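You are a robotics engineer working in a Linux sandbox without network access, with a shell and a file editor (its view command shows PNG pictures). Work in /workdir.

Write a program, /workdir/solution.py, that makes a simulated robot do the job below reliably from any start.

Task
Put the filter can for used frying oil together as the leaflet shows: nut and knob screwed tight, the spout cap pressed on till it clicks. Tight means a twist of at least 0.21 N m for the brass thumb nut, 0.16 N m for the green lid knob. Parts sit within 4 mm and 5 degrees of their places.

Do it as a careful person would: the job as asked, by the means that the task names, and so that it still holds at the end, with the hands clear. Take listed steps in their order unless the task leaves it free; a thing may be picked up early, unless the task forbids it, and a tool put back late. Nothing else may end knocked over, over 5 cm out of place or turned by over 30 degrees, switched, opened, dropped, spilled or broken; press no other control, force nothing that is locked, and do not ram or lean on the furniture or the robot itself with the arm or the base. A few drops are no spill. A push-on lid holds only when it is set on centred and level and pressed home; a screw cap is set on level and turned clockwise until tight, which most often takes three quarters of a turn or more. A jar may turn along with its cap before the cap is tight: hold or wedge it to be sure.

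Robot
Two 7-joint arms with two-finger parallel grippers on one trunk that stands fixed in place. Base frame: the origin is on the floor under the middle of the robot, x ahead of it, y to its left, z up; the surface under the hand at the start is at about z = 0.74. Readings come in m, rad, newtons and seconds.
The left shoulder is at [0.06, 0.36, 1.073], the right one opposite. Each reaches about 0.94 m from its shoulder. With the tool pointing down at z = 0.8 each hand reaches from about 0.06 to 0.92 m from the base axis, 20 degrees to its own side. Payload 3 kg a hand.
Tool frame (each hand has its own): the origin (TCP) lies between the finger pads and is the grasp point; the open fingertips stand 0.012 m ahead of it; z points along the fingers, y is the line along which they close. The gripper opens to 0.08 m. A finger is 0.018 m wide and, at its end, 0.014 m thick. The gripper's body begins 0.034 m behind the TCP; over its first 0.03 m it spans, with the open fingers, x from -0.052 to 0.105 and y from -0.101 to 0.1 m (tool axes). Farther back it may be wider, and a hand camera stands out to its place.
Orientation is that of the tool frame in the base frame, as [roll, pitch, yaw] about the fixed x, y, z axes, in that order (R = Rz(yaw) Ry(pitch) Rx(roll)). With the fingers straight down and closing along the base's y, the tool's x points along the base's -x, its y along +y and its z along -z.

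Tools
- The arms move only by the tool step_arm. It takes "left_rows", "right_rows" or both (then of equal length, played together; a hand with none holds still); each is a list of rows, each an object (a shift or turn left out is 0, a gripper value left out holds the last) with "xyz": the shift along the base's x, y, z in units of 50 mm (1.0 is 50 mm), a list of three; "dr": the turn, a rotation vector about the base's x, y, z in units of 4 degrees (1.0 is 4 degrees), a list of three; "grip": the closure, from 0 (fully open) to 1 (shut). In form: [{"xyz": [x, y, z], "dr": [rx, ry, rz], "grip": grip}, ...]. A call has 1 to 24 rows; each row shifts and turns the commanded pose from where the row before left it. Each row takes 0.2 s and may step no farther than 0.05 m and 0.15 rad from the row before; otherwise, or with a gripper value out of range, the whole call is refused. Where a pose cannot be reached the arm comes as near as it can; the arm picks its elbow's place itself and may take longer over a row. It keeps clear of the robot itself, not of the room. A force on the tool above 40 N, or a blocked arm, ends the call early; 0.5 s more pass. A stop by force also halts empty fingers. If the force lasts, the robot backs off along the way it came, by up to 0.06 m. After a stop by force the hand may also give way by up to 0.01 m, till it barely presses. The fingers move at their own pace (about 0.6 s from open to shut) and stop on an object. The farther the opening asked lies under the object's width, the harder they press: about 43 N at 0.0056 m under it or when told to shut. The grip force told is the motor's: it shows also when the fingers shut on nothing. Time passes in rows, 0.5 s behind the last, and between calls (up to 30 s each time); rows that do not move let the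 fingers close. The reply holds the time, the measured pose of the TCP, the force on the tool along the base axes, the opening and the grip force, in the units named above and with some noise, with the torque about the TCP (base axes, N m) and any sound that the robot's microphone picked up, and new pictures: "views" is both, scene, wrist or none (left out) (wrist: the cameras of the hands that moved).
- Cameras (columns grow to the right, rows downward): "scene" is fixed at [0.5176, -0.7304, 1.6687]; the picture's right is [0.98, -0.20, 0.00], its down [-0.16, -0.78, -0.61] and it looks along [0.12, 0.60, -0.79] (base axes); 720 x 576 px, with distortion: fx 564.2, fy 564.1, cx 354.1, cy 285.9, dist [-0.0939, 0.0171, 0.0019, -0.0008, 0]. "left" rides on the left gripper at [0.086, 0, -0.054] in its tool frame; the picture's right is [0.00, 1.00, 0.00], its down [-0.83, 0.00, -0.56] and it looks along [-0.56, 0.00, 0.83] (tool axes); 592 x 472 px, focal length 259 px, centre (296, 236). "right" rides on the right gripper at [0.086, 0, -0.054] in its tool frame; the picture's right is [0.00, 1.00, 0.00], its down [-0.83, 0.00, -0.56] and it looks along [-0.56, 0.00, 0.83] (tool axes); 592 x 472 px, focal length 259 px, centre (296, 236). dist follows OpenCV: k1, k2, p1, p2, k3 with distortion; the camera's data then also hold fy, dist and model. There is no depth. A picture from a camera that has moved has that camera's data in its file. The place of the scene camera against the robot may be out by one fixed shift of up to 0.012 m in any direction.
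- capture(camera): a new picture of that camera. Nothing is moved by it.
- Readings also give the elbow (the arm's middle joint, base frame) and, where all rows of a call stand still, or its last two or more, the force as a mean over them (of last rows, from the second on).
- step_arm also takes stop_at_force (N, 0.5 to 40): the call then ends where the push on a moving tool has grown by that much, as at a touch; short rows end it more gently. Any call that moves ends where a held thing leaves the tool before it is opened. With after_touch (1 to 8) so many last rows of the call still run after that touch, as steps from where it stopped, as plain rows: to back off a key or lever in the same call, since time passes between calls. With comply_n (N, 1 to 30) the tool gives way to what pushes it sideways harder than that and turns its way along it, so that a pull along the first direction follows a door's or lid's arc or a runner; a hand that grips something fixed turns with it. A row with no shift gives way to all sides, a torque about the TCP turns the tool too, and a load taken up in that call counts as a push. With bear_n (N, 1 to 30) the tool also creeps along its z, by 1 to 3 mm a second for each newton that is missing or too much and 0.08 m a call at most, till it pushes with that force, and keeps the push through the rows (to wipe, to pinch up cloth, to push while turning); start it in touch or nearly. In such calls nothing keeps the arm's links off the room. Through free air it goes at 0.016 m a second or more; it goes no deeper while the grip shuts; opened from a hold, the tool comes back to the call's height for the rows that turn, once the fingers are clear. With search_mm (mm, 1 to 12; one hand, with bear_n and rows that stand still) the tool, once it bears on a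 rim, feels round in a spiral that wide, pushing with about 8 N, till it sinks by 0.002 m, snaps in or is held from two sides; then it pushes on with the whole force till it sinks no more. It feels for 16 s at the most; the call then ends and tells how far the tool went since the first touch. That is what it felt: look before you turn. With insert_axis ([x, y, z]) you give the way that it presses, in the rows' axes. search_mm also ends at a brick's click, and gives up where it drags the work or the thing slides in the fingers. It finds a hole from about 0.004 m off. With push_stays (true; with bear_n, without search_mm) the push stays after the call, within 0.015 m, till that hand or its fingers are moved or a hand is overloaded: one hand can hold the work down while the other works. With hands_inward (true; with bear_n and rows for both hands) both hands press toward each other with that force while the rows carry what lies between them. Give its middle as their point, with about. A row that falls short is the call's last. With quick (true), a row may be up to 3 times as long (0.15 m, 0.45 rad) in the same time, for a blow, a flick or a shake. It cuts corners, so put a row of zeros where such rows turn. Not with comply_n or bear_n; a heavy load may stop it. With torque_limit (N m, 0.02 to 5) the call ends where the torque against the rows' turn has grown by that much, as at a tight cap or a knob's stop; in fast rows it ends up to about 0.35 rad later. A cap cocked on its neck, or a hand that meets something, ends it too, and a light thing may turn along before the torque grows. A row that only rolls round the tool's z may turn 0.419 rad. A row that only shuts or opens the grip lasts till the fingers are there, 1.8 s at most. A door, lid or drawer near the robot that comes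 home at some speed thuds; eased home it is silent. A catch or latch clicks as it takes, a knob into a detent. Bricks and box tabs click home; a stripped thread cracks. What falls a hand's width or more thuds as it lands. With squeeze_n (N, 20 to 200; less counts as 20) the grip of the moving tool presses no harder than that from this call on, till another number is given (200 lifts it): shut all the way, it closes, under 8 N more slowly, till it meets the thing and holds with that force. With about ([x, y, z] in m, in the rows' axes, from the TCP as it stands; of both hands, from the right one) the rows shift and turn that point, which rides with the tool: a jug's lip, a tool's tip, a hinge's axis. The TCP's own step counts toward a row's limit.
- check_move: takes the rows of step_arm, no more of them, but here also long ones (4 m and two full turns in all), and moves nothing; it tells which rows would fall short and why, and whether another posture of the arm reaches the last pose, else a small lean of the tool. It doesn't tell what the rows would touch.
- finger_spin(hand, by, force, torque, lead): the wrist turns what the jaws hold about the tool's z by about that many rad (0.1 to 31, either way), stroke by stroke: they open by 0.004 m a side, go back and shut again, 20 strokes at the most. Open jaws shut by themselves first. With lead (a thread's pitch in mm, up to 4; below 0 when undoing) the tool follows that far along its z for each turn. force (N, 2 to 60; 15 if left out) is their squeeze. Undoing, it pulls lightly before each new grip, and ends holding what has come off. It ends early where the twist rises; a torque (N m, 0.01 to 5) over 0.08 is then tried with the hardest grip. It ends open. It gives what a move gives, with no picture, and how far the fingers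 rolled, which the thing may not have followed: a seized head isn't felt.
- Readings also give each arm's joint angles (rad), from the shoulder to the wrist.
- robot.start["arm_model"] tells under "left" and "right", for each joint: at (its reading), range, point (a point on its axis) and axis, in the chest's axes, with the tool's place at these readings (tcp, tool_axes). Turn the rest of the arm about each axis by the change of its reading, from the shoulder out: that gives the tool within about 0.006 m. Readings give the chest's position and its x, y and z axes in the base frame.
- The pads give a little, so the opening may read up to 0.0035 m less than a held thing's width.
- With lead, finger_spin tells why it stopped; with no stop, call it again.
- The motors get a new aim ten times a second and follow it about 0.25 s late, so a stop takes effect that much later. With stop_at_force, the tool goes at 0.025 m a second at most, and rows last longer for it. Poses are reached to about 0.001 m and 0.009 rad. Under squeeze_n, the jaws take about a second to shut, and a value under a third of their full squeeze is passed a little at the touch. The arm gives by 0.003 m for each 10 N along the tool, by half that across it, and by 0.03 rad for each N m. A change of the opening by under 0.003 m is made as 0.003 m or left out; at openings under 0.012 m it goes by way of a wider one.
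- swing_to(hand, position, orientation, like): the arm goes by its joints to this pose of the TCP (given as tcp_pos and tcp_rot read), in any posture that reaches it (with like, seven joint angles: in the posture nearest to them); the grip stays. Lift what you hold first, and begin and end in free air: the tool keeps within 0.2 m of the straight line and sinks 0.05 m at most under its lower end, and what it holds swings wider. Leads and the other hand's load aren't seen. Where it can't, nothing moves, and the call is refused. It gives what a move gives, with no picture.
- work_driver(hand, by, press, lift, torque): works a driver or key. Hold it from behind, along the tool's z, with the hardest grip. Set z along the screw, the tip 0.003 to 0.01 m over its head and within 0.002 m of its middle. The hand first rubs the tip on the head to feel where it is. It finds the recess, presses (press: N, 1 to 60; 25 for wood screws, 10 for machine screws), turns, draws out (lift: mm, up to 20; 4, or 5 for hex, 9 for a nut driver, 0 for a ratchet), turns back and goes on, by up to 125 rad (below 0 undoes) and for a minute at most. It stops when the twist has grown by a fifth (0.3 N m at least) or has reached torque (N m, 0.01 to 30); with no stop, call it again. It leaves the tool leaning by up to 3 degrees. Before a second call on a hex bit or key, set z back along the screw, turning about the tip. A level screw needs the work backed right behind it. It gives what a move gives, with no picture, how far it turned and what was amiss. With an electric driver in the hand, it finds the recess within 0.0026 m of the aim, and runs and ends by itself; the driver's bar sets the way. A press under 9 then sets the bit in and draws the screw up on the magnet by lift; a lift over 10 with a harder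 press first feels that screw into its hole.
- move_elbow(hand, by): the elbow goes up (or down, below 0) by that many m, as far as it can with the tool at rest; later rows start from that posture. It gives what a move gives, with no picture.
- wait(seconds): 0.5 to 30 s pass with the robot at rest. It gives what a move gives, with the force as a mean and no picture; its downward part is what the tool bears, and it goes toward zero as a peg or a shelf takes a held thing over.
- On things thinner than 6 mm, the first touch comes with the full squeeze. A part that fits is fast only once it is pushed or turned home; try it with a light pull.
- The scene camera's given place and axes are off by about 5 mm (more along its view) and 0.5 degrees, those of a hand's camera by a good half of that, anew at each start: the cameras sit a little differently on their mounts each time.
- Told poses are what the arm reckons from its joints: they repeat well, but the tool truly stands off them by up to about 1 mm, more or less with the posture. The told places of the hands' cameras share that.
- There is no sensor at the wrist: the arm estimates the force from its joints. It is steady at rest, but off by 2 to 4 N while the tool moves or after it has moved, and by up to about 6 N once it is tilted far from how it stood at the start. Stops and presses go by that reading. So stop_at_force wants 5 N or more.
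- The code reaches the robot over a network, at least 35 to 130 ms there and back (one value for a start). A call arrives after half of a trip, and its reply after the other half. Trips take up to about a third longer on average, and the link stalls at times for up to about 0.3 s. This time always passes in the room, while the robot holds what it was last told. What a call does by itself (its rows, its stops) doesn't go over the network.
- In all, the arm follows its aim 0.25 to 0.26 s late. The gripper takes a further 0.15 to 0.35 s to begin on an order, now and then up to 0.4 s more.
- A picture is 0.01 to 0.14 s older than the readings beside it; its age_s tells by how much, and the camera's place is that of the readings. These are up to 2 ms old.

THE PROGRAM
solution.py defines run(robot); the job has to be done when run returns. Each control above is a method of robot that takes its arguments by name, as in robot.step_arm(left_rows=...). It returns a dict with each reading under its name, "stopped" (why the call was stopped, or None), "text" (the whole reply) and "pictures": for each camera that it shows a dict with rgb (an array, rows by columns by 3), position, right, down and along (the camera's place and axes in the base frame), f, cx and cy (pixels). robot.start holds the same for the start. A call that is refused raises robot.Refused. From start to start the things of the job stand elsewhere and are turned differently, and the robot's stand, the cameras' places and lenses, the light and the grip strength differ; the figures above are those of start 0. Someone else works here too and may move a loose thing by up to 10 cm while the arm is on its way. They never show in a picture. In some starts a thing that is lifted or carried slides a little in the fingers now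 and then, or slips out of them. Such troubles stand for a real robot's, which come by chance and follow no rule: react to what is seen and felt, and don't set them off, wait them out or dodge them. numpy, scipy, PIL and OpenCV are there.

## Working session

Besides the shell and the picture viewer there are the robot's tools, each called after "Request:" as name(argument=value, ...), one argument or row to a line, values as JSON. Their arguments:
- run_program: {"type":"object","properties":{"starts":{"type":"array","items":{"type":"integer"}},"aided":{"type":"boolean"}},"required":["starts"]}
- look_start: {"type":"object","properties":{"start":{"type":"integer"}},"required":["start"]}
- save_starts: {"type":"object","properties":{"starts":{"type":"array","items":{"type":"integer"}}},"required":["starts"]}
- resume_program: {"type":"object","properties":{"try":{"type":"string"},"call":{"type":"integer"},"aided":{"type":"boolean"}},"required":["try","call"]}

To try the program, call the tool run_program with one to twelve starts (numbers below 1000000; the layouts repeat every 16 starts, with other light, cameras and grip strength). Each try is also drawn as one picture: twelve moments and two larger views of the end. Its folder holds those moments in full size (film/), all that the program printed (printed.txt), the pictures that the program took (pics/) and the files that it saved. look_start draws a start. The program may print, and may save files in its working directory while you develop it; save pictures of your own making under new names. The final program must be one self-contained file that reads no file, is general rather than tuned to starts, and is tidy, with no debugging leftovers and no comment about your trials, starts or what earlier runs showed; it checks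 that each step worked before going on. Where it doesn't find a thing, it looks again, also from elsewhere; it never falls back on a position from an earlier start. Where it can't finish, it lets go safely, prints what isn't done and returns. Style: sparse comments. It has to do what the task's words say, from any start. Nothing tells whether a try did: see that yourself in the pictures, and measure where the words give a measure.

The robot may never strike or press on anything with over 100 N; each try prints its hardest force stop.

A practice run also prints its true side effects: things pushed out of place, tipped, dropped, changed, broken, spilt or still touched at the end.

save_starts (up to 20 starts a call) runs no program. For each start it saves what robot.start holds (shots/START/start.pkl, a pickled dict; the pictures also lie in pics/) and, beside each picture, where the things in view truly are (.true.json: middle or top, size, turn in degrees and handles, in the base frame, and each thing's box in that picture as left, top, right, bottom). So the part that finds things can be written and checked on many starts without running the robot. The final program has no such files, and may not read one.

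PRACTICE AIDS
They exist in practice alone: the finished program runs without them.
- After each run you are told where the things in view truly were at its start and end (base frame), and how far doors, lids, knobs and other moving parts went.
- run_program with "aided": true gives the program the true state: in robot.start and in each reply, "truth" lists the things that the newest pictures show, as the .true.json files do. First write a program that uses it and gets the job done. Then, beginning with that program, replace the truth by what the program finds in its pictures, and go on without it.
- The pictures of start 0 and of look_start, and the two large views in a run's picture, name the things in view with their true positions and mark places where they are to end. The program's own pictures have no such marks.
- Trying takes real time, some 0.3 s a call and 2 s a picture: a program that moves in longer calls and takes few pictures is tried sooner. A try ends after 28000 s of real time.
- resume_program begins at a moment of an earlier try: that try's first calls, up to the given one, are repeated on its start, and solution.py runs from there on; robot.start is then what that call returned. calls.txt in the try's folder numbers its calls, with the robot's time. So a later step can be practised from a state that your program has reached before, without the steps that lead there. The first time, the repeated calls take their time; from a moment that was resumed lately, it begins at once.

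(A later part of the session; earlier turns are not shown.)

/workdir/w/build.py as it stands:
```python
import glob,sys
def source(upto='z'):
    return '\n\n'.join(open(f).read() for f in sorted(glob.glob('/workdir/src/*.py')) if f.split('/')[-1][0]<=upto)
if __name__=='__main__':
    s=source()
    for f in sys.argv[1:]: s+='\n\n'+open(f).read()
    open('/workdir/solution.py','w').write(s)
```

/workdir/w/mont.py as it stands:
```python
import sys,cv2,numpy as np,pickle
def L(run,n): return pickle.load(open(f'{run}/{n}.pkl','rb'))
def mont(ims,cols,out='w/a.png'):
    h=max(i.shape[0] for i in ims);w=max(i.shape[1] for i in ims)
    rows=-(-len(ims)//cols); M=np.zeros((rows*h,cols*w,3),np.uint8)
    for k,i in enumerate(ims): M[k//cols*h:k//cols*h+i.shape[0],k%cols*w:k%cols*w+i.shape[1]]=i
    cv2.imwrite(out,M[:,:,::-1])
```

Request:
run_program(
  starts=[100,101,102,103,104,105,106,107,108,109,110,111],
  aided=false,
)

```text
start 100: the program ran to its end; ended at 977 s after 508 calls; force stops 0; side effects: none; picture: runs/048_start100/film.png
truly, at the start (base frame, m): cream oil can middle [0.661, -0.034, 0.795], turned -87.0 degrees; filter bowl middle [0.773, 0.249, 0.788], turned 44.0 degrees; filter cartridge middle [0.494, -0.078, 0.754], turned 89.0 degrees; mesh sieve middle [0.73, -0.366, 0.761], turned 3.0 degrees; oil can lid middle [0.52, 0.208, 0.766], turned 164.0 degrees; brass thumb nut middle [0.535, -0.333, 0.757], turned 90.0 degrees; green lid knob middle [0.577, -0.451, 0.755], turned 129.0 degrees; spout cap middle [0.564, -0.1, 0.749], turned -159.0 degrees; green drying board middle [0.626, 0.215, 0.744], turned -89.0 degrees; purple drying board middle [0.655, -0.278, 0.744], turned -90.0 degrees; filter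 can leaflet middle [0.923, -0.316, 0.873], turned -92.0 degrees
truly, at the end (base frame, m): cream oil can middle [0.663, -0.033, 0.795], turned -86.0 degrees; filter bowl middle [0.664, -0.031, 0.86], turned -138.0 degrees; mesh sieve middle [0.663, -0.032, 0.889], turned 26.0 degrees; oil can lid middle [0.663, -0.032, 0.914], turned -4.0 degrees; green lid knob middle [0.663, -0.032, 0.937], turned -173.0 degrees; spout cap middle [0.655, 0.073, 0.845], turned 95.0 degrees; purple drying board middle [0.655, -0.278, 0.744], turned -90.0 degrees; green drying board middle [0.626, 0.215, 0.744], turned -89.0 degrees; filter can leaflet middle [0.923, -0.316, 0.873], turned -92.0 degrees
The can is put together.

start 101: the program ran to its end; ended at 1330 s after 636 calls; force stops 0; side effects: none; picture: runs/048_start101/film.png
truly, at the start (base frame, m): cream oil can middle [0.65, -0.028, 0.795], turned -90.0 degrees; filter bowl middle [0.768, 0.275, 0.788], turned 167.0 degrees; filter cartridge middle [0.503, 0.05, 0.754], turned -134.0 degrees; mesh sieve middle [0.733, -0.278, 0.761], turned 90.0 degrees; oil can lid middle [0.832, 0.031, 0.758], turned -67.0 degrees; brass thumb nut middle [0.535, -0.333, 0.757], turned 90.0 degrees; green lid knob middle [0.609, -0.395, 0.755], turned -140.0 degrees; spout cap middle [0.772, -0.15, 0.749], turned 172.0 degrees; purple drying board middle [0.655, -0.278, 0.744], turned -90.0 degrees; green drying board middle [0.655, 0.212, 0.744], turned -90.0 degrees; filter can leaflet middle [0.93, -0.298, 0.873], turned -90.0 degrees
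truly, at the end (base frame, m): cream oil can middle [0.656, 0.002, 0.795], turned -90.0 degrees; filter bowl middle [0.657, 0.003, 0.86], turned -23.0 degrees; mesh sieve middle [0.656, 0.003, 0.889], turned 86.0 degrees; oil can lid middle [0.655, 0.003, 0.914], turned -154.0 degrees; green lid knob middle [0.655, 0.003, 0.937], turned -138.0 degrees; spout cap middle [0.656, 0.108, 0.845], turned 66.0 degrees; purple drying board middle [0.655, -0.278, 0.744], turned -90.0 degrees; green drying board middle [0.655, 0.212, 0.744], turned -90.0 degrees
cap: the can had to be moved for the cap
The can is put together.

start 102: the program ran to its end; ended at 1145 s after 544 calls; force stops 0; side effects: none; picture: runs/048_start102/film.png
truly, at the start (base frame, m): cream oil can middle [0.707, 0.076, 0.795], turned -90.0 degrees; filter bowl middle [0.838, 0.295, 0.788], turned 173.0 degrees; filter cartridge middle [0.415, -0.203, 0.754], turned -138.0 degrees; mesh sieve middle [0.757, -0.266, 0.761], turned 0.0 degrees; oil can lid middle [0.554, 0.215, 0.763], turned -88.0 degrees; brass thumb nut middle [0.585, -0.233, 0.757], turned 90.0 degrees; green lid knob middle [0.736, -0.146, 0.763], turned -145.0 degrees; spout cap middle [0.542, 0.029, 0.749], turned -106.0 degrees; purple drying board middle [0.705, -0.178, 0.744], turned -90.0 degrees; green drying board middle [0.711, 0.319, 0.744], turned -92.0 degrees
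truly, at the end (base frame, m): cream oil can middle [0.711, 0.076, 0.795], turned -90.0 degrees; filter bowl middle [0.713, 0.078, 0.86], turned -57.0 degrees; mesh sieve middle [0.712, 0.077, 0.889], turned -26.0 degrees; oil can lid middle [0.712, 0.077, 0.914], turned 128.0 degrees; green lid knob middle [0.712, 0.077, 0.937], turned -125.0 degrees; spout cap middle [0.712, 0.182, 0.845], turned 119.0 degrees; green drying board middle [0.711, 0.319, 0.744], turned -92.0 degrees
nut: the nut is not where it was
knob: the knob is not where it was
The can is put together.

start 103: the program ran to its end; ended at 1030 s after 533 calls; force stops 0; side effects: none; picture: runs/048_start103/film.png
truly, at the start (base frame, m): cream oil can middle [0.725, 0.01, 0.795], turned -92.0 degrees; filter bowl middle [0.832, 0.317, 0.788], turned -143.0 degrees; filter cartridge middle [0.869, -0.121, 0.759], turned -172.0 degrees; mesh sieve middle [0.814, -0.308, 0.761], turned -128.0 degrees; oil can lid middle [0.596, 0.284, 0.766], turned -122.0 degrees; brass thumb nut middle [0.63, -0.284, 0.757], turned 87.0 degrees; green lid knob middle [0.439, -0.132, 0.755], turned -78.0 degrees; spout cap middle [0.51, -0.101, 0.749], turned -146.0 degrees; purple drying board middle [0.752, -0.235, 0.744], turned -93.0 degrees; green drying board middle [0.752, 0.265, 0.744], turned -94.0 degrees
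truly, at the end (base frame, m): cream oil can middle [0.727, 0.01, 0.795], turned -91.0 degrees; filter bowl middle [0.729, 0.012, 0.86], turned 93.0 degrees; mesh sieve middle [0.727, 0.012, 0.889], turned -130.0 degrees; oil can lid middle [0.727, 0.012, 0.914], turned 53.0 degrees; green lid knob middle [0.727, 0.012, 0.937], turned -44.0 degrees; spout cap middle [0.729, 0.117, 0.845], turned -86.0 degrees; green drying board middle [0.752, 0.265, 0.744], turned -94.0 degrees
The can is put together.

start 104: the program ran to its end; ended at 1227 s after 627 calls; force stops 0; side effects: none; picture: runs/048_start104/film.png
truly, at the start (base frame, m): cream oil can middle [0.698, 0.017, 0.795], turned -91.0 degrees; filter bowl middle [0.867, 0.077, 0.78], turned -147.0 degrees; filter cartridge middle [0.575, -0.17, 0.762], turned -2.0 degrees; mesh sieve middle [0.742, -0.22, 0.761], turned 79.0 degrees; oil can lid middle [0.712, 0.36, 0.766], turned 83.0 degrees; brass thumb nut middle [0.585, -0.283, 0.757], turned 90.0 degrees; green lid knob middle [0.472, -0.087, 0.755], turned 16.0 degrees; spout cap middle [0.522, -0.318, 0.749], turned -153.0 degrees; purple drying board middle [0.705, -0.228, 0.744], turned -90.0 degrees; green drying board middle [0.714, 0.269, 0.744], turned -90.0 degrees
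truly, at the end (base frame, m): cream oil can middle [0.699, 0.018, 0.795], turned -91.0 degrees; filter bowl middle [0.7, 0.02, 0.86], turned 141.0 degrees; mesh sieve middle [0.7, 0.019, 0.889], turned 42.0 degrees; oil can lid middle [0.699, 0.019, 0.914], turned -49.0 degrees; green lid knob middle [0.699, 0.019, 0.937], turned 23.0 degrees; spout cap middle [0.702, 0.124, 0.845], turned -46.0 degrees; green drying board middle [0.714, 0.269, 0.744], turned -90.0 degrees; purple drying board middle [0.705, -0.228, 0.744], turned -90.0 degrees
nut: the nut stops short of its place
sieve: the sieve slipped out of the fingers
sieve: the sieve slides in the fingers
The can is put together.

start 105: the program ran to its end; ended at 2414 s after 819 calls; force stops 0; side effects: none; picture: runs/048_start105/film.png
truly, at the start (base frame, m): cream oil can middle [0.65, -0.013, 0.795], turned -87.0 degrees; filter bowl middle [0.683, 0.314, 0.788], turned 26.0 degrees; filter cartridge middle [0.791, -0.014, 0.754], turned 20.0 degrees; mesh sieve middle [0.727, -0.343, 0.761], turned 3.0 degrees; oil can lid middle [0.495, 0.158, 0.763], turned -90.0 degrees; brass thumb nut middle [0.517, -0.341, 0.757], turned 96.0 degrees; green lid knob middle [0.511, -0.286, 0.763], turned -105.0 degrees; spout cap middle [0.761, -0.083, 0.749], turned 163.0 degrees; green drying board middle [0.67, 0.236, 0.744], turned -82.0 degrees; purple drying board middle [0.631, -0.274, 0.744], turned -84.0 degrees
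truly, at the end (base frame, m): cream oil can middle [0.617, -0.043, 0.795], turned -87.0 degrees; filter bowl middle [0.617, -0.041, 0.86], turned 12.0 degrees; filter cartridge middle [0.877, -0.044, 0.754], turned 22.0 degrees; mesh sieve middle [0.727, -0.343, 0.761], turned 3.0 degrees; oil can lid middle [0.495, 0.158, 0.763], turned -90.0 degrees; brass thumb nut middle [0.517, -0.341, 0.757], turned 96.0 degrees; green lid knob middle [0.511, -0.286, 0.763], turned -105.0 degrees; spout cap middle [0.761, -0.083, 0.749], turned 163.0 degrees; purple drying board middle [0.631, -0.274, 0.744], turned -84.0 degrees; green drying board middle [0.67, 0.236, 0.744], turned -82.0 degrees
cartridge: the can had to be moved for the cartridge
cartridge: the cartridge is not where it was
cartridge: the part is not to be seen
cartridge: the cartridge is not where it was
cartridge: the cartridge is not where it was
cartridge: the cartridge is not where it was
cartridge: the cartridge is not where it was
cartridge: the cartridge is not where it was
cartridge: the part is not to be seen
cartridge: the cartridge is not where it was
cartridge: the cartridge is not where it was
cartridge: the cartridge is not where it was
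Not done: cartridge, nut, sieve, lid, knob, cap

start 106: the program ran to its end; ended at 1157 s after 575 calls; force stops 0; side effects: none; picture: runs/048_start106/film.png
truly, at the start (base frame, m): cream oil can middle [0.652, 0.033, 0.795], turned -91.0 degrees; filter bowl middle [0.821, 0.322, 0.786], turned -131.0 degrees; filter cartridge middle [0.446, -0.145, 0.754], turned 98.0 degrees; mesh sieve middle [0.737, -0.224, 0.761], turned 91.0 degrees; oil can lid middle [0.471, 0.267, 0.764], turned -162.0 degrees; brass thumb nut middle [0.54, -0.283, 0.757], turned 91.0 degrees; green lid knob middle [0.701, -0.342, 0.755], turned -78.0 degrees; spout cap middle [0.527, 0.126, 0.749], turned -173.0 degrees; green drying board middle [0.655, 0.262, 0.744], turned -90.0 degrees; purple drying board middle [0.659, -0.226, 0.744], turned -89.0 degrees
truly, at the end (base frame, m): cream oil can middle [0.655, 0.034, 0.795], turned -90.0 degrees; filter bowl middle [0.657, 0.035, 0.86], turned 33.0 degrees; mesh sieve middle [0.655, 0.035, 0.889], turned 57.0 degrees; oil can lid middle [0.655, 0.035, 0.914], turned 28.0 degrees; green lid knob middle [0.655, 0.035, 0.937], turned 157.0 degrees; spout cap middle [0.656, 0.14, 0.845], turned -158.0 degrees; green drying board middle [0.655, 0.262, 0.744], turned -90.0 degrees; purple drying board middle [0.659, -0.226, 0.744], turned -89.0 degrees
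sieve: the sieve is not where it was
The can is put together.

start 107: the program ran to its end; ended at 1184 s after 581 calls; force stops 0; side effects: none; picture: runs/048_start107/film.png
truly, at the start (base frame, m): cream oil can middle [0.648, -0.068, 0.795], turned -89.0 degrees; filter bowl middle [0.752, 0.233, 0.788], turned -30.0 degrees; filter cartridge middle [0.787, -0.022, 0.754], turned -105.0 degrees; mesh sieve middle [0.696, -0.291, 0.761], turned -179.0 degrees; oil can lid middle [0.481, 0.095, 0.763], turned -22.0 degrees; brass thumb nut middle [0.528, -0.386, 0.757], turned 91.0 degrees; green lid knob middle [0.45, -0.194, 0.755], turned 3.0 degrees; spout cap middle [0.529, -0.041, 0.749], turned -5.0 degrees; purple drying board middle [0.648, -0.329, 0.744], turned -89.0 degrees; green drying board middle [0.647, 0.168, 0.744], turned -83.0 degrees; filter can leaflet middle [0.93, -0.348, 0.873], turned -90.0 degrees
truly, at the end (base frame, m): cream oil can middle [0.651, -0.07, 0.795], turned -93.0 degrees; filter bowl middle [0.651, -0.07, 0.86], turned -158.0 degrees; mesh sieve middle [0.651, -0.07, 0.889], turned -140.0 degrees; oil can lid middle [0.65, -0.069, 0.914], turned -141.0 degrees; green lid knob middle [0.65, -0.069, 0.937], turned 0.0 degrees; spout cap middle [0.656, 0.036, 0.845], turned -125.0 degrees; purple drying board middle [0.648, -0.329, 0.744], turned -89.0 degrees; filter can leaflet middle [0.93, -0.348, 0.873], turned -90.0 degrees
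The can is put together.

start 108: the program ran to its end; ended at 1046 s after 538 calls; force stops 0; side effects: none; picture: runs/048_start108/film.png
truly, at the start (base frame, m): cream oil can middle [0.65, 0.123, 0.795], turned -87.0 degrees; filter bowl middle [0.718, 0.458, 0.786], turned 51.0 degrees; filter cartridge middle [0.778, 0.182, 0.754], turned 81.0 degrees; mesh sieve middle [0.711, -0.18, 0.761], turned -90.0 degrees; oil can lid middle [0.464, 0.316, 0.763], turned 144.0 degrees; brass thumb nut middle [0.535, -0.183, 0.757], turned 90.0 degrees; green lid knob middle [0.598, -0.089, 0.763], turned 133.0 degrees; spout cap middle [0.406, -0.229, 0.749], turned 149.0 degrees; green drying board middle [0.653, 0.366, 0.744], turned -96.0 degrees; purple drying board middle [0.655, -0.128, 0.744], turned -90.0 degrees
truly, at the end (base frame, m): cream oil can middle [0.654, 0.124, 0.795], turned -87.0 degrees; filter bowl middle [0.655, 0.126, 0.86], turned 54.0 degrees; mesh sieve middle [0.654, 0.125, 0.889], turned -79.0 degrees; oil can lid middle [0.653, 0.126, 0.914], turned -7.0 degrees; green lid knob middle [0.653, 0.126, 0.937], turned 173.0 degrees; spout cap middle [0.648, 0.23, 0.845], turned 179.0 degrees; green drying board middle [0.653, 0.366, 0.744], turned -96.0 degrees
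The can is put together.

start 109: the program ran to its end; ended at 1985 s after 878 calls; force stops 0; side effects: none; picture: runs/048_start109/film.png
truly, at the start (base frame, m): cream oil can middle [0.703, 0.077, 0.795], turned -90.0 degrees; filter bowl middle [0.914, 0.147, 0.78], turned -60.0 degrees; filter cartridge middle [0.459, -0.109, 0.754], turned 2.0 degrees; mesh sieve middle [0.783, -0.178, 0.761], turned 90.0 degrees; oil can lid middle [0.609, 0.325, 0.766], turned 146.0 degrees; brass thumb nut middle [0.585, -0.233, 0.757], turned 90.0 degrees; green lid knob middle [0.564, -0.299, 0.755], turned -117.0 degrees; spout cap middle [0.699, -0.057, 0.751], turned -177.0 degrees; purple drying board middle [0.705, -0.178, 0.744], turned -90.0 degrees; green drying board middle [0.709, 0.304, 0.744], turned -90.0 degrees; filter can leaflet middle [0.981, -0.185, 0.873], turned -91.0 degrees
truly, at the end (base frame, m): cream oil can middle [0.705, 0.076, 0.795], turned -93.0 degrees; filter bowl middle [0.705, 0.079, 0.86], turned -148.0 degrees; mesh sieve middle [0.705, 0.078, 0.889], turned 104.0 degrees; oil can lid middle [0.705, 0.078, 0.914], turned -57.0 degrees; green lid knob middle [0.705, 0.078, 0.937], turned -171.0 degrees; green drying board middle [0.709, 0.304, 0.744], turned -90.0 degrees
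bowl: the bowl slipped out of the fingers
cartridge: the grip on the cartridge is wrong
cartridge: the cartridge slipped out of the fingers
nut: the nut slipped out of the fingers
nut: the nut slipped out of the fingers
lid: the lid stops short of its place
The can is put together.

start 110: the program ran to its end; ended at 1139 s after 579 calls; force stops 0; side effects: none; picture: runs/048_start110/film.png
truly, at the start (base frame, m): cream oil can middle [0.681, -0.036, 0.795], turned -96.0 degrees; filter bowl middle [0.823, 0.28, 0.788], turned -91.0 degrees; filter cartridge middle [0.464, -0.153, 0.754], turned -4.0 degrees; mesh sieve middle [0.748, -0.262, 0.761], turned -164.0 degrees; oil can lid middle [0.572, 0.196, 0.766], turned -91.0 degrees; brass thumb nut middle [0.585, -0.333, 0.757], turned 90.0 degrees; green lid knob middle [0.632, -0.431, 0.755], turned -94.0 degrees; spout cap middle [0.815, -0.373, 0.757], turned 6.0 degrees; purple drying board middle [0.705, -0.278, 0.744], turned -90.0 degrees; green drying board middle [0.681, 0.213, 0.744], turned -82.0 degrees
truly, at the end (base frame, m): cream oil can middle [0.683, -0.036, 0.795], turned -94.0 degrees; filter bowl middle [0.684, -0.033, 0.86], turned 137.0 degrees; mesh sieve middle [0.683, -0.034, 0.889], turned -151.0 degrees; oil can lid middle [0.683, -0.034, 0.914], turned 92.0 degrees; green lid knob middle [0.683, -0.034, 0.937], turned -46.0 degrees; spout cap middle [0.69, 0.07, 0.845], turned -159.0 degrees; purple drying board middle [0.705, -0.278, 0.744], turned -90.0 degrees
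nut: the nut is not where it was
The can is put together.

start 111: the program ran to its end; ended at 1218 s after 598 calls; force stops 0; side effects: none; picture: runs/048_start111/film.png
truly, at the start (base frame, m): cream oil can middle [0.646, 0.143, 0.795], turned -93.0 degrees; filter bowl middle [0.825, 0.199, 0.78], turned 152.0 degrees; filter cartridge middle [0.418, -0.264, 0.754], turned -162.0 degrees; mesh sieve middle [0.643, -0.095, 0.761], turned 3.0 degrees; oil can lid middle [0.711, 0.44, 0.766], turned -141.0 degrees; brass thumb nut middle [0.535, -0.183, 0.757], turned 90.0 degrees; green lid knob middle [0.742, -0.248, 0.755], turned -147.0 degrees; spout cap middle [0.362, -0.036, 0.749], turned -74.0 degrees; purple drying board middle [0.655, -0.128, 0.744], turned -90.0 degrees; green drying board middle [0.671, 0.39, 0.744], turned -88.0 degrees
truly, at the end (base frame, m): cream oil can middle [0.649, 0.142, 0.795], turned -97.0 degrees; filter bowl middle [0.649, 0.141, 0.86], turned -6.0 degrees; mesh sieve middle [0.649, 0.143, 0.889], turned 57.0 degrees; oil can lid middle [0.649, 0.143, 0.914], turned 114.0 degrees; green lid knob middle [0.649, 0.143, 0.937], turned -33.0 degrees; spout cap middle [0.661, 0.247, 0.845], turned 0.0 degrees; green drying board middle [0.671, 0.39, 0.744], turned -88.0 degrees
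sieve: the sieve is not where it was
The can is put together.
```

View /workdir/runs/048_start105/film.png

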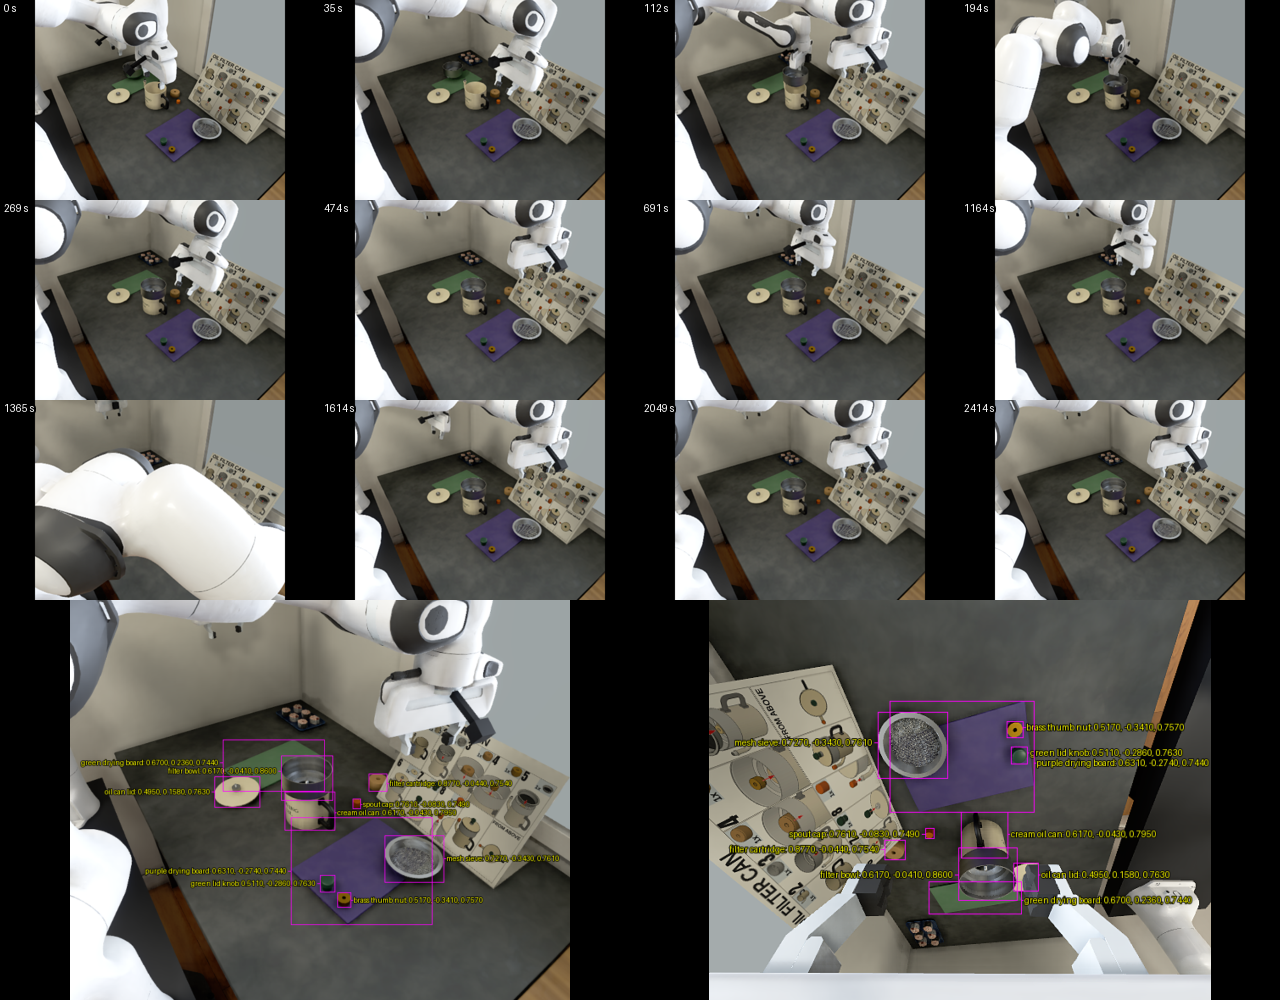

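View /workdir/runs/048_start109/film.png

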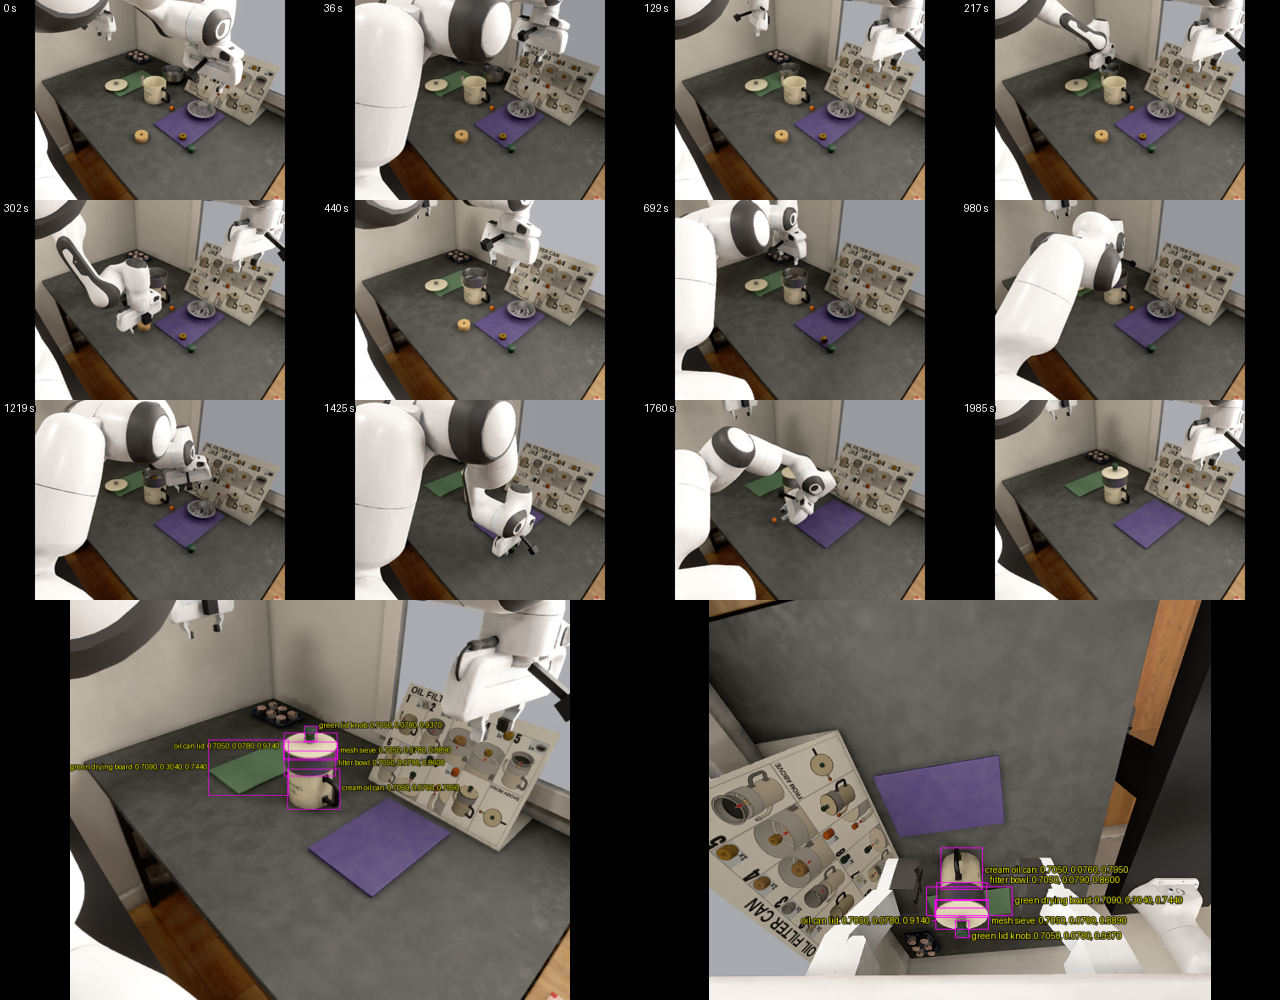

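```bash
cd /workdir; ls runs/048_start105 runs/048_start105/film; ls runs/048_start105/pics | wc -l; cat w/debug.py; cat w/resume.py
```

```text
runs/048_start105:
calls.txt
film
film.png
pics
printed.txt
solution.py

runs/048_start105/film:
00_0s.png
01_35s.png
02_112s.png
03_194s.png
04_269s.png
05_474s.png
06_691s.png
07_1164s.png
08_1365s.png
09_1614s.png
10_2049s.png
11_2414s.png
418
import pickle, traceback, time as _time
np.set_printoptions(precision=1, suppress=True, linewidth=220, legacy='1.25')
_N = {'cream oil can': CAN, 'filter bowl': BOWL, 'filter cartridge': CARTRIDGE, 'mesh sieve': SIEVE, 'oil can lid': LID,
      'brass thumb nut': NUT, 'green lid knob': KNOB, 'spout cap': CAP}
_T, _LOG, _S = {}, [], {'t': 0, 'tag': '', 'calls': 0, 't0': _time.time()}
def _p(*a):
    with open('dbg.txt', 'a') as f: print(f"[{_S['t']:.0f} c{_S['calls']} v{len(_LOG)} r{_time.time() - _S['t0']:.0f}]", *a, file=f)
def _mm(v): return np.round(np.asarray(v) * 1000, 1)
def _err(part, pose):
    t = _T.get(part)
    if not t: return f'at {_mm(part.middle(pose))} tilt {pose.tilt()/DEG:.1f}'
    return f"err {_mm(part.middle(pose) - t['centre'])} tilt {pose.tilt()/DEG:.1f}/{t['tilt']}"
def _wrap(cls, name, after=None, before=None):
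    if not hasattr(cls, name): return
    old = getattr(cls, name)
    def new(self, *a, **k):
        if before: before(self, *a, **k)
        r = old(self, *a, **k)
        if after: after(self, r, *a, **k)
        return r
    setattr(cls, name, new)
class _Robot:
    def __init__(s, r): s.r, s.start, s.Refused = r, r.start, r.Refused
    def __getattr__(s, n):
        def f(**k):
            r = getattr(s.r, n)(**k); _S['calls'] += 1; _S['t'] = r.get('t', _S['t'])
            _S['ey'] = max(_S.get('ey', 0), r['left_elbow'][1]) if 'left_elbow' in r else _S.get('ey', 0)
            if 'left_elbow' in r: _S.setdefault('trace', []).append((_S['t'], n, _S['tag'], {h: np.r_[r[h + '_tcp_pos'], r[h + '_tcp_rot'], r[h + '_elbow'], r[h + '_joint angles'], r[h + '_contact_force'], r[h + '_opening']] for h in SIDE}))
            st = r.get('stopped')
            if st and 'changed by as much' not in st and 'torque grew' not in st: _p('STOP', st[:150])
            for l in r['text'].splitlines():
                if l.startswith('heard') or not l.startswith(('t:', 'left', 'right', 'chest', 'stop', 'truth', 'picture')): _p('  >>', l[:160])
            return r
        return f
def _look(arm, view, *a):
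    now = {_N[t['name']]: t for t in arm.readings.get('truth') or [] if t['name'] in _N}
    for part, t in now.items():
        if part in _T and norm(np.array(t['centre']) - _T[part]['centre']) > .012 and not (arm.load and arm.load.part is part):
            if _S.get('held') is not part and (part is CAN or part not in _S['job'].scene.fitted): _p('  MOVED', part.name, _T[part]['centre'], '->', t['centre'], 'tilt', t['tilt'], 'yaw', _T[part]['yaw'], t['yaw'])
    if arm.load: _S['held'] = arm.load.part
    _T.update(now)
    _LOG.append(dict(hand=arm.name, p=arm.p, R=arm.R, opening=arm.opening, tag=_S['tag'], truth={k.name: v for k, v in now.items()},
                     load=arm.load and (arm.load.part.name, tuple(arm.load.hold), tuple(arm.load.seen)), t=_S['t'], f=arm.camera.f, centre=arm.camera.centre,
                     poses={k.name: tuple(v) for k, v in _S['job'].scene.poses.items()}, fitted=[q.name for q in _S['job'].scene.fitted], spout=_S['job'].scene.spout))
_wrap(Arm, 'look', _look)
def _tag(name):
    def f(self, *a, **k):
        _S['tag'] = name + ' ' + ' '.join(x.name for x in a if isinstance(x, (Part, Arm))); _p(_S['tag'].upper())
    return f
for _n in ('survey', 'pick', 'put_down', 'put_in', 'check_fitted', 'take_handle', 'has_caught', 'set_down', 'make_room', 'centre_lid', 'reach_screw', 'push_down', 'identify_unseated'): _wrap(Job, _n, before=_tag(_n))
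_wrap(Job, '__init__', lambda j, r, *a: _S.update(job=j))
_wrap(Camera, 'calibrate', lambda c, r, v: _p('  calib', round(r, 2), _mm(c.shift[:3]), c.shift[3:] / DEG))
_wrap(Job, 'identify', lambda j, r, *a: _p('  ', round(r, 2), ' | '.join(f'{q.name} {_err(q, ps)}' for q, ps in j.scene.poses.items() if q not in j.scene.fitted or q is j.scene.top())))
_wrap(Job, 'plan', lambda j, r, part: r and _p('  plan', r.name, f'lean {lean_of(r.hold)/DEG:.0f} cost {r.cost:.1f}'))
_wrap(Job, 'measure_loose', lambda j, r, part, views, *a, **k: _p('  loose', _err(part, r), 'q', [round(quality(part, r, [v], j.scene.others(part)), 2) for v in views]))
_wrap(Job, 'measure_level', lambda j, r, part, g, views: _p('  level', part.name, _mm(r.foot), _err(part, r), 'q', [round(quality(part, r, [v], j.scene.others(part)), 2) for v in views]))
_wrap(Job, 'note_can', lambda j, r, *a: _p('  spout', round(bearing(j.scene.spout) / DEG), CAN in _T and _T[CAN]['yaw'] + 180))
_wrap(Job, 'clasp', lambda j, r, arm, *a: a[-1] == 'handle' and _p('  clasp', _mm(arm.opening)))
def _load(j, r, arm, view):
    if not arm.load: return
    part, hold, seen = arm.load; t = _T.get(part)
    v = copy(view); v.load = None
    true = t and _mm((np.array(t['centre']) - arm.p) @ arm.R)
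    _p('  load', 'hold', _mm(part.middle(hold)), f'{lean_of(hold)/DEG:.1f}', 'seen', _mm(part.middle(seen)), f'{lean_of(seen)/DEG:.1f}', 'true', true,
       f"tilt {hold.out_of(arm.p, arm.R).tilt()/DEG:.1f}/{t and t['tilt']}", 'q', round(quality(part, seen.out_of(*v.tool), [v]), 2), 'op', _mm(arm.opening), 'F', arm.read('grip_force'))
_wrap(Job, 'check_load', _load)
_wrap(Job, 'lower', lambda j, r, arm, seat, *a: _p('  lowered to', _mm(arm.load.hold.out_of(arm.p, arm.R).foot - seat.foot), 'F', arm.read('contact_force')))
def _step(arm, r, rows, **k):
    if 'bear_n' in k: _S.setdefault('tw', []).append('%s%.0f@%.1f%s' % ('L' if abs(rows[-1]['dr'][2]) > 2.5 else 's', k['bear_n'], arm.p[2] * 1000, '*' + r.split()[3] if r else ''))
    if rows[0].get('grip') == 1: _S['op'] = arm.opening
    if arm.load: _S['op'] = arm.opening
_wrap(Arm, 'step', _step)
_wrap(Job, 'screw', lambda j, r, *a: _p('  strokes', *_S.pop('tw', [])))
_wrap(Job, 'press_home', lambda j, r, arm: _p('  pressed', _mm(arm.p), arm.read('contact_force'), j.arms[OTHER[arm.name]].read('contact_force')))
def _rel(q):
    if q not in _T or CAN not in _T: return q.name
    s = heading(np.radians(_T[CAN]['yaw'] + 180.))
    return f"{q.name} {_mm(np.array(_T[q]['centre']) - _T[CAN]['centre'] - (.0013 + SPOUT_REACH * (q is CAP)) * s - (q.seat + q.height / 2 - .055) * UP)} {_T[q]['tilt']}"
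_wrap(Job, 'check_fitted', lambda j, r, arm, part: (_p('  FITTED', _rel(part)), _dump()))
_wrap(Job, 'survey', lambda j, r, *a: _dump())
_wrap(Arm, 'call', lambda arm, r, control, **k: 'by' in k and _p('  elbow', arm.name, _mm(arm.read('elbow'))))
_wrap(Planner, 'freeing_shift', lambda j, r, *a: _p('  shift', r if r is None else _mm(r)))
_oi = Trouble.__init__
def _ti(self, *a):
    _oi(self, *a); _p('!!', type(self).__name__, *a, [f.name for f in traceback.extract_stack()[-6:-1] if f.name != 'new'], 'op', _mm(_S.get('op', 0)), *_S.pop('tw', []))
Trouble.__init__ = _ti
_run = run
def _finish():
    job = _S['job']
    _p('END', ' | '.join(_rel(q) for q in STEPS), 'cpu', round(_time.process_time()), 'elbow y max', _S.get('ey'))
    _dump()
def _dump():
    job = _S['job']
    pickle.dump(dict(log=_LOG, trace=_S.get('trace'), cams={n: (a.camera.shift, a.camera.grey) for n, a in job.arms.items()}, boards=job.scene.boards, leaflet=job.scene.leaflet, table=(job.scene.front, job.scene.right, job.scene.wall)), open('dbg.pkl', 'wb'))
def run(robot):
    try:
        _run(_Robot(robot))
    except Exception:
        print('CRASH'); _p(traceback.format_exc())
    _finish()
_PARTS = {p.name: p for p in STEPS + [CAN, SPOUT]}
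def restore(robot, run, v):
    d = pickle.load(open(f'/workdir/runs/{run}/dbg.pkl', 'rb')); e = d['log'][min(v, len(d['log']) - 1)]
    r = _Robot(robot); r.start = dict(robot.start)
    f = {x['hand']: x for x in d['log']}
    r.start['pictures'] = {h: dict(f=f[h]['f'], cx=f[h]['centre'][0] + .5, cy=f[h]['centre'][1] + .5, rgb=np.zeros((472, 592, 3))) for h in SIDE}
    job = Job(r); sc = job.scene; job.calibrated = True
    for h in SIDE: job.arms[h].camera.shift, job.arms[h].camera.grey = d['cams'][h]
    sc.boards, sc.leaflet, sc.spout = d['boards'], d['leaflet'], e['spout']
    sc.front, sc.right, sc.wall = d.get('table', (.23, -.6, .6))
    sc.poses = {_PARTS[k]: Pose(*p) for k, p in e['poses'].items()}; sc.fitted = [_PARTS[k] for k in e['fitted']]
    job.fastened = set(sc.fitted) & {NUT, KNOB, CAP}
    if e['load'] and job.arms[e['hand']].opening < .06 and job.arms[e['hand']].read('grip_force') > 10:
        job.arms[e['hand']].load = Load(_PARTS[e['load'][0]], Pose(*e['load'][1]), Pose(*e['load'][2]))
    return job
def resumed(body):
    def run(robot):
        try: body(robot)
        except Exception: print('CRASH'); _p(traceback.format_exc())
        _finish()
    return run
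def go_on(job):
    done = job.work()
    job.withdraw(); print('done', done)
def true_pose(part, axis=UP):
    return Pose(np.array(_T[part]['centre']) - axis * part.height / 2, axis)
def overturn(job, part, name, spot, lean=30, by=125, z=.87):
    """test helper: picks the part and lets it go turned over"""
    sc = job.scene
    R0 = rot(lean * DEG * Y) @ rot(np.pi * UP) @ DOWN
    def plan(part):
        o = [(norm(rotvec(R @ R0.T)) + 5 * (hold.foot[1] * SIDE[name] < -.01), hold, R) for c, hold in holds(part, sc.poses[part]) for p, R in tool_poses(hold, sc.poses[part]) if strain(name, p, R) < 9]
        c, hold, R = min(o, key=lambda o: o[0]); return Plan(c, name, hold, R)
    job.plan = plan; job.pick(part); del job.plan
    arm = job.arms[name]
    job.travel(arm, vec(*spot, .97), R0)
    arm.step([row(turn=-by * DEG / 24 * Y)] * 24)
    arm.step([row((z - .97) / 5 * UP)] * 5)
    _p('turned', _mm(arm.p), arm.R[:, 2])
    arm.grip(.08); arm.step([row(vec(-.012, 0, .012))] * 8); arm.step([row(turn=(by - lean) * DEG / 24 * Y)] * 24)
    job.travel(arm, vec(*spot, 1.05), DOWN); arm.look(); _p('landed', _T[part])
def portraits(job, part, name, n=2):
    arm = job.use(name); arm.grip(.08); _S['tag'] = 'portrait ' + part.name
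    pose = job.scene.poses[part] = true_pose(part)
    for slant in (.4, 1.0)[:n]: job.look_at(arm, part, pose, slant)
    _p('portrait', _T[part])
```

```bash
cd /workdir; ls runs/048_start105/pics | grep png | tr '\n' ' ' | cut -c1-2500; echo; cat runs/048_start105/pics/050*.json | head -40; python - <<'E'
import cv2,glob,os,numpy as np
fs=sorted(glob.glob('runs/048_start109/pics/*.png'),key=lambda f:int(os.path.basename(f).split('_')[0]))
print(fs[-6:])
ims=[cv2.imread(f) for f in fs[-6:]]
cv2.imwrite('w/a.png',np.vstack([np.hstack(ims[:3]),np.hstack(ims[3:])]))
E
```

```text
000_left.png 000_right.png 000_scene.png 005_left.png 008_left.png 013_left.png 023_right.png 026_right.png 030_right.png 037_left.png 040_left.png 047_left.png 059_left.png 061_left.png 064_left.png 080_left.png 083_left.png 093_right.png 095_right.png 099_right.png 101_right.png 125_left.png 128_left.png 132_left.png 140_right.png 143_right.png 147_right.png 153_left.png 156_left.png 161_left.png 165_left.png 168_left.png 173_left.png 180_right.png 183_right.png 187_right.png 192_left.png 195_left.png 200_right.png 203_right.png 206_right.png 208_right.png 213_left.png 216_left.png 221_left.png 228_right.png 231_right.png 234_right.png 239_left.png 242_left.png 246_left.png 253_right.png 257_right.png 260_right.png 269_left.png 271_left.png 277_left.png 280_left.png 283_left.png 287_left.png 295_right.png 298_right.png 301_right.png 306_left.png 309_left.png 314_right.png 317_right.png 319_right.png 321_right.png 326_left.png 330_left.png 335_left.png 341_right.png 344_right.png 347_right.png 352_right.png 354_right.png 359_right.png 364_left.png 367_left.png 372_left.png 379_right.png 382_right.png 385_right.png 390_left.png 393_left.png 398_right.png 401_right.png 403_right.png 405_right.png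 410_left.png 413_left.png 418_left.png 424_right.png 427_right.png 430_right.png 435_right.png 437_right.png 442_right.png 447_left.png 450_left.png 454_left.png 462_right.png 465_right.png 468_right.png 472_left.png 475_left.png 481_right.png 484_right.png 486_right.png 488_right.png 493_left.png 496_left.png 502_left.png 508_right.png 511_right.png 514_right.png 518_right.png 520_right.png 526_right.png 531_left.png 534_left.png 538_left.png 545_right.png 548_right.png 551_right.png 556_left.png 559_left.png 564_right.png 567_right.png 569_right.png 571_right.png 576_left.png 580_left.png 585_left.png 591_right.png 594_right.png 597_right.png 605_left.png 607_left.png 611_left.png 614_left.png 618_left.png 625_right.png 628_right.png 631_right.png 635_left.png 638_left.png 643_right.png 647_right.png 649_right.png 651_right.png 655_left.png 658_left.png 663_left.png 669_right.png 672_right.png 675_right.png 680_left.png 683_left.png 687_left.png 694_right.png 697_right.png 700_right.png 704_left.png 707_left.png 712_right.png 715_right.png 717_right.png 719_right.png 724_left.png 727_left.png 732_left.png 738_right.png 741_right.png 744_right.png 748_right.png 750_right.png 755_right.png 761_left.png 764_left.png 768_left.png 775_right.png 778_right.png 781_right

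['runs/048_start109/pics/906_left.png', 'runs/048_start109/pics/908_left.png', 'runs/048_start109/pics/911_left.png', 'runs/048_start109/pics/913_left.png', 'runs/048_start109/pics/934_left.png', 'runs/048_start109/pics/936_left.png']cat: 'runs/048_start105/pics/050*.json': No such file or directory
```

View /workdir/w/a.png

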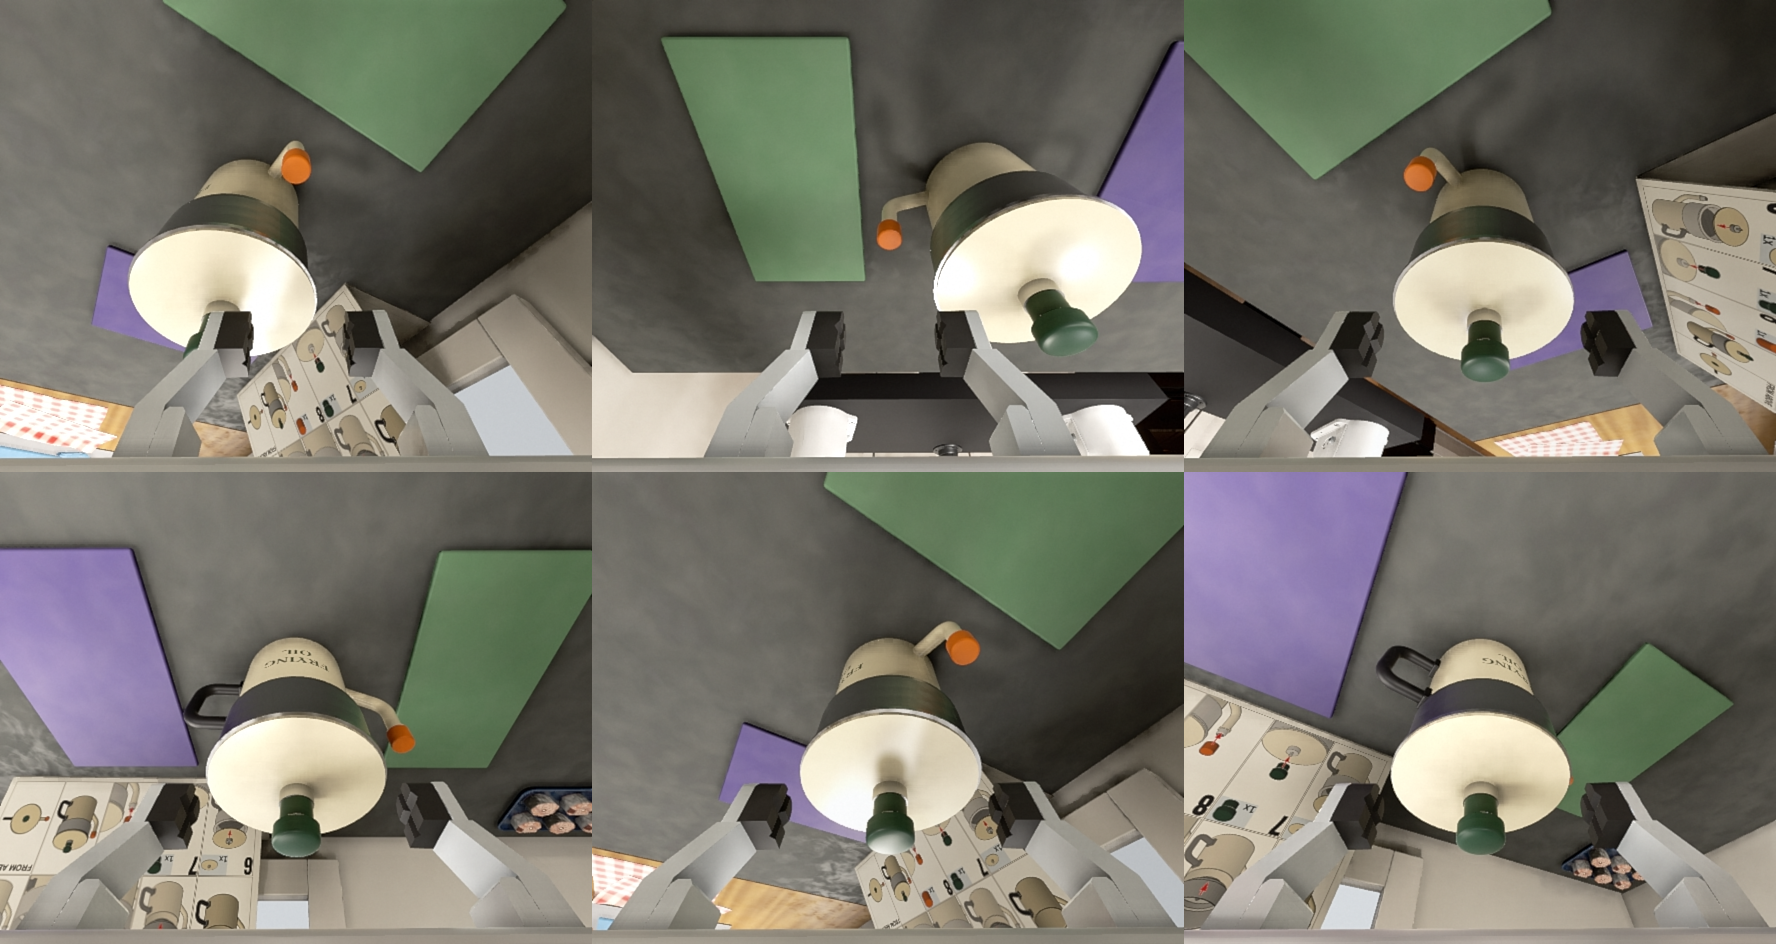

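```bash
cd /workdir; cat runs/048_start105/pics/269_left.json | head -c 900; echo; python - <<'E'
import cv2,glob,os,numpy as np
names=['128_left','132_left','140_right','147_right','165_left','168_left','269_left','271_left','352_right','354_right','435_right','437_right']
ims=[cv2.imread(f'runs/048_start105/pics/{n}.png') for n in names]
for im,n in zip(ims,names): cv2.putText(im,n,(5,20),0,.7,(0,255,255),2)
cv2.imwrite('w/a.png',cv2.resize(np.vstack([np.hstack(ims[i:i+4]) for i in (0,4,8)]),None,fx=.8,fy=.8,interpolation=cv2.INTER_AREA))
E
cat w/off.py | head -60
```

```text
{"position": [0.3259, 0.3782, 0.996], "right": [-0.0022, 0.9995, -0.0298], "down": [0.9873, 0.0069, 0.1591], "along": [0.1592, -0.0291, -0.9868], "f": 258.7, "cx": 296.0, "cy": 236.0, "age_s": 0.046}
import sys,glob,pickle,time
sys.path.insert(0,'/workdir/w')
from build import source
from mont import mont
exec(compile(source(),'sol','exec'))
np.set_printoptions(precision=2,suppress=True,linewidth=220)
NAMES={'cream oil can':CAN,'filter bowl':BOWL,'filter cartridge':CARTRIDGE,'mesh sieve':SIEVE,'oil can lid':LID,'brass thumb nut':NUT,'green lid knob':KNOB,'spout cap':CAP}
def mkview(r,h,cam):
    v=View(r['pictures'][h]['rgb'],cam,np.array(r[h+'_tcp_pos']),Rotation.from_euler('xyz',r[h+'_tcp_rot']).as_matrix(),r[h+'_opening'] or -.00205); v.rgb=r['pictures'][h]['rgb']; return v
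def loadrun(f):
    log=pickle.load(open(f,'rb')); cams={h:Camera(log[0][1]['pictures'][h]) for h in SIDE}; V={}; T={}
    for tag,r in log:
        for h in r['pictures']: V.setdefault(tag,[]).append(mkview(r,h,cams[h]))
        for t in r['truth']:
            if t['name'] in NAMES and (tag==t['name'] or t['name'] not in V): T[NAMES[t['name']]]=t
    q={h:cams[h].calibrate([v for v in V['survey']+V['park'] if v.camera is cams[h]]) for h in SIDE}
    for vs in V.values():
        for v in vs: v.mount(v.camera.shift)
    return {NAMES.get(k,k):v for k,v in V.items()},T,cams,q
def draw(part,pose,v,size=300,others=(),half=None,extra=()):
    c=v.pixel(part.middle(pose)); half=half or 1.35*max(part.radius,part.height*.7)*v.f/norm(part.middle(pose)-v.eye)+4; z=size/2/half
    M=np.array([[z,0,-(c[0]-half)*z],[0,z,-(c[1]-half)*z]])
    im=cv2.warpAffine(v.rgb,M,(size,size),flags=cv2.INTER_CUBIC)
    for pt,ps in ((part,pose),)+tuple(extra):
        for q in v.pixel(seen_contour(pt,ps,v,others)[0])@M[:,:2].T+M[:,2]:
            cv2.circle(im,(int(q[0]*8),int(q[1]*8)),9,(255,0,0),-1,cv2.LINE_AA,3)
    return np.ascontiguousarray(im[::-1,::-1])
RUNS=sorted(glob.glob('/workdir/runs/01[78]_*/log.pkl'))
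```

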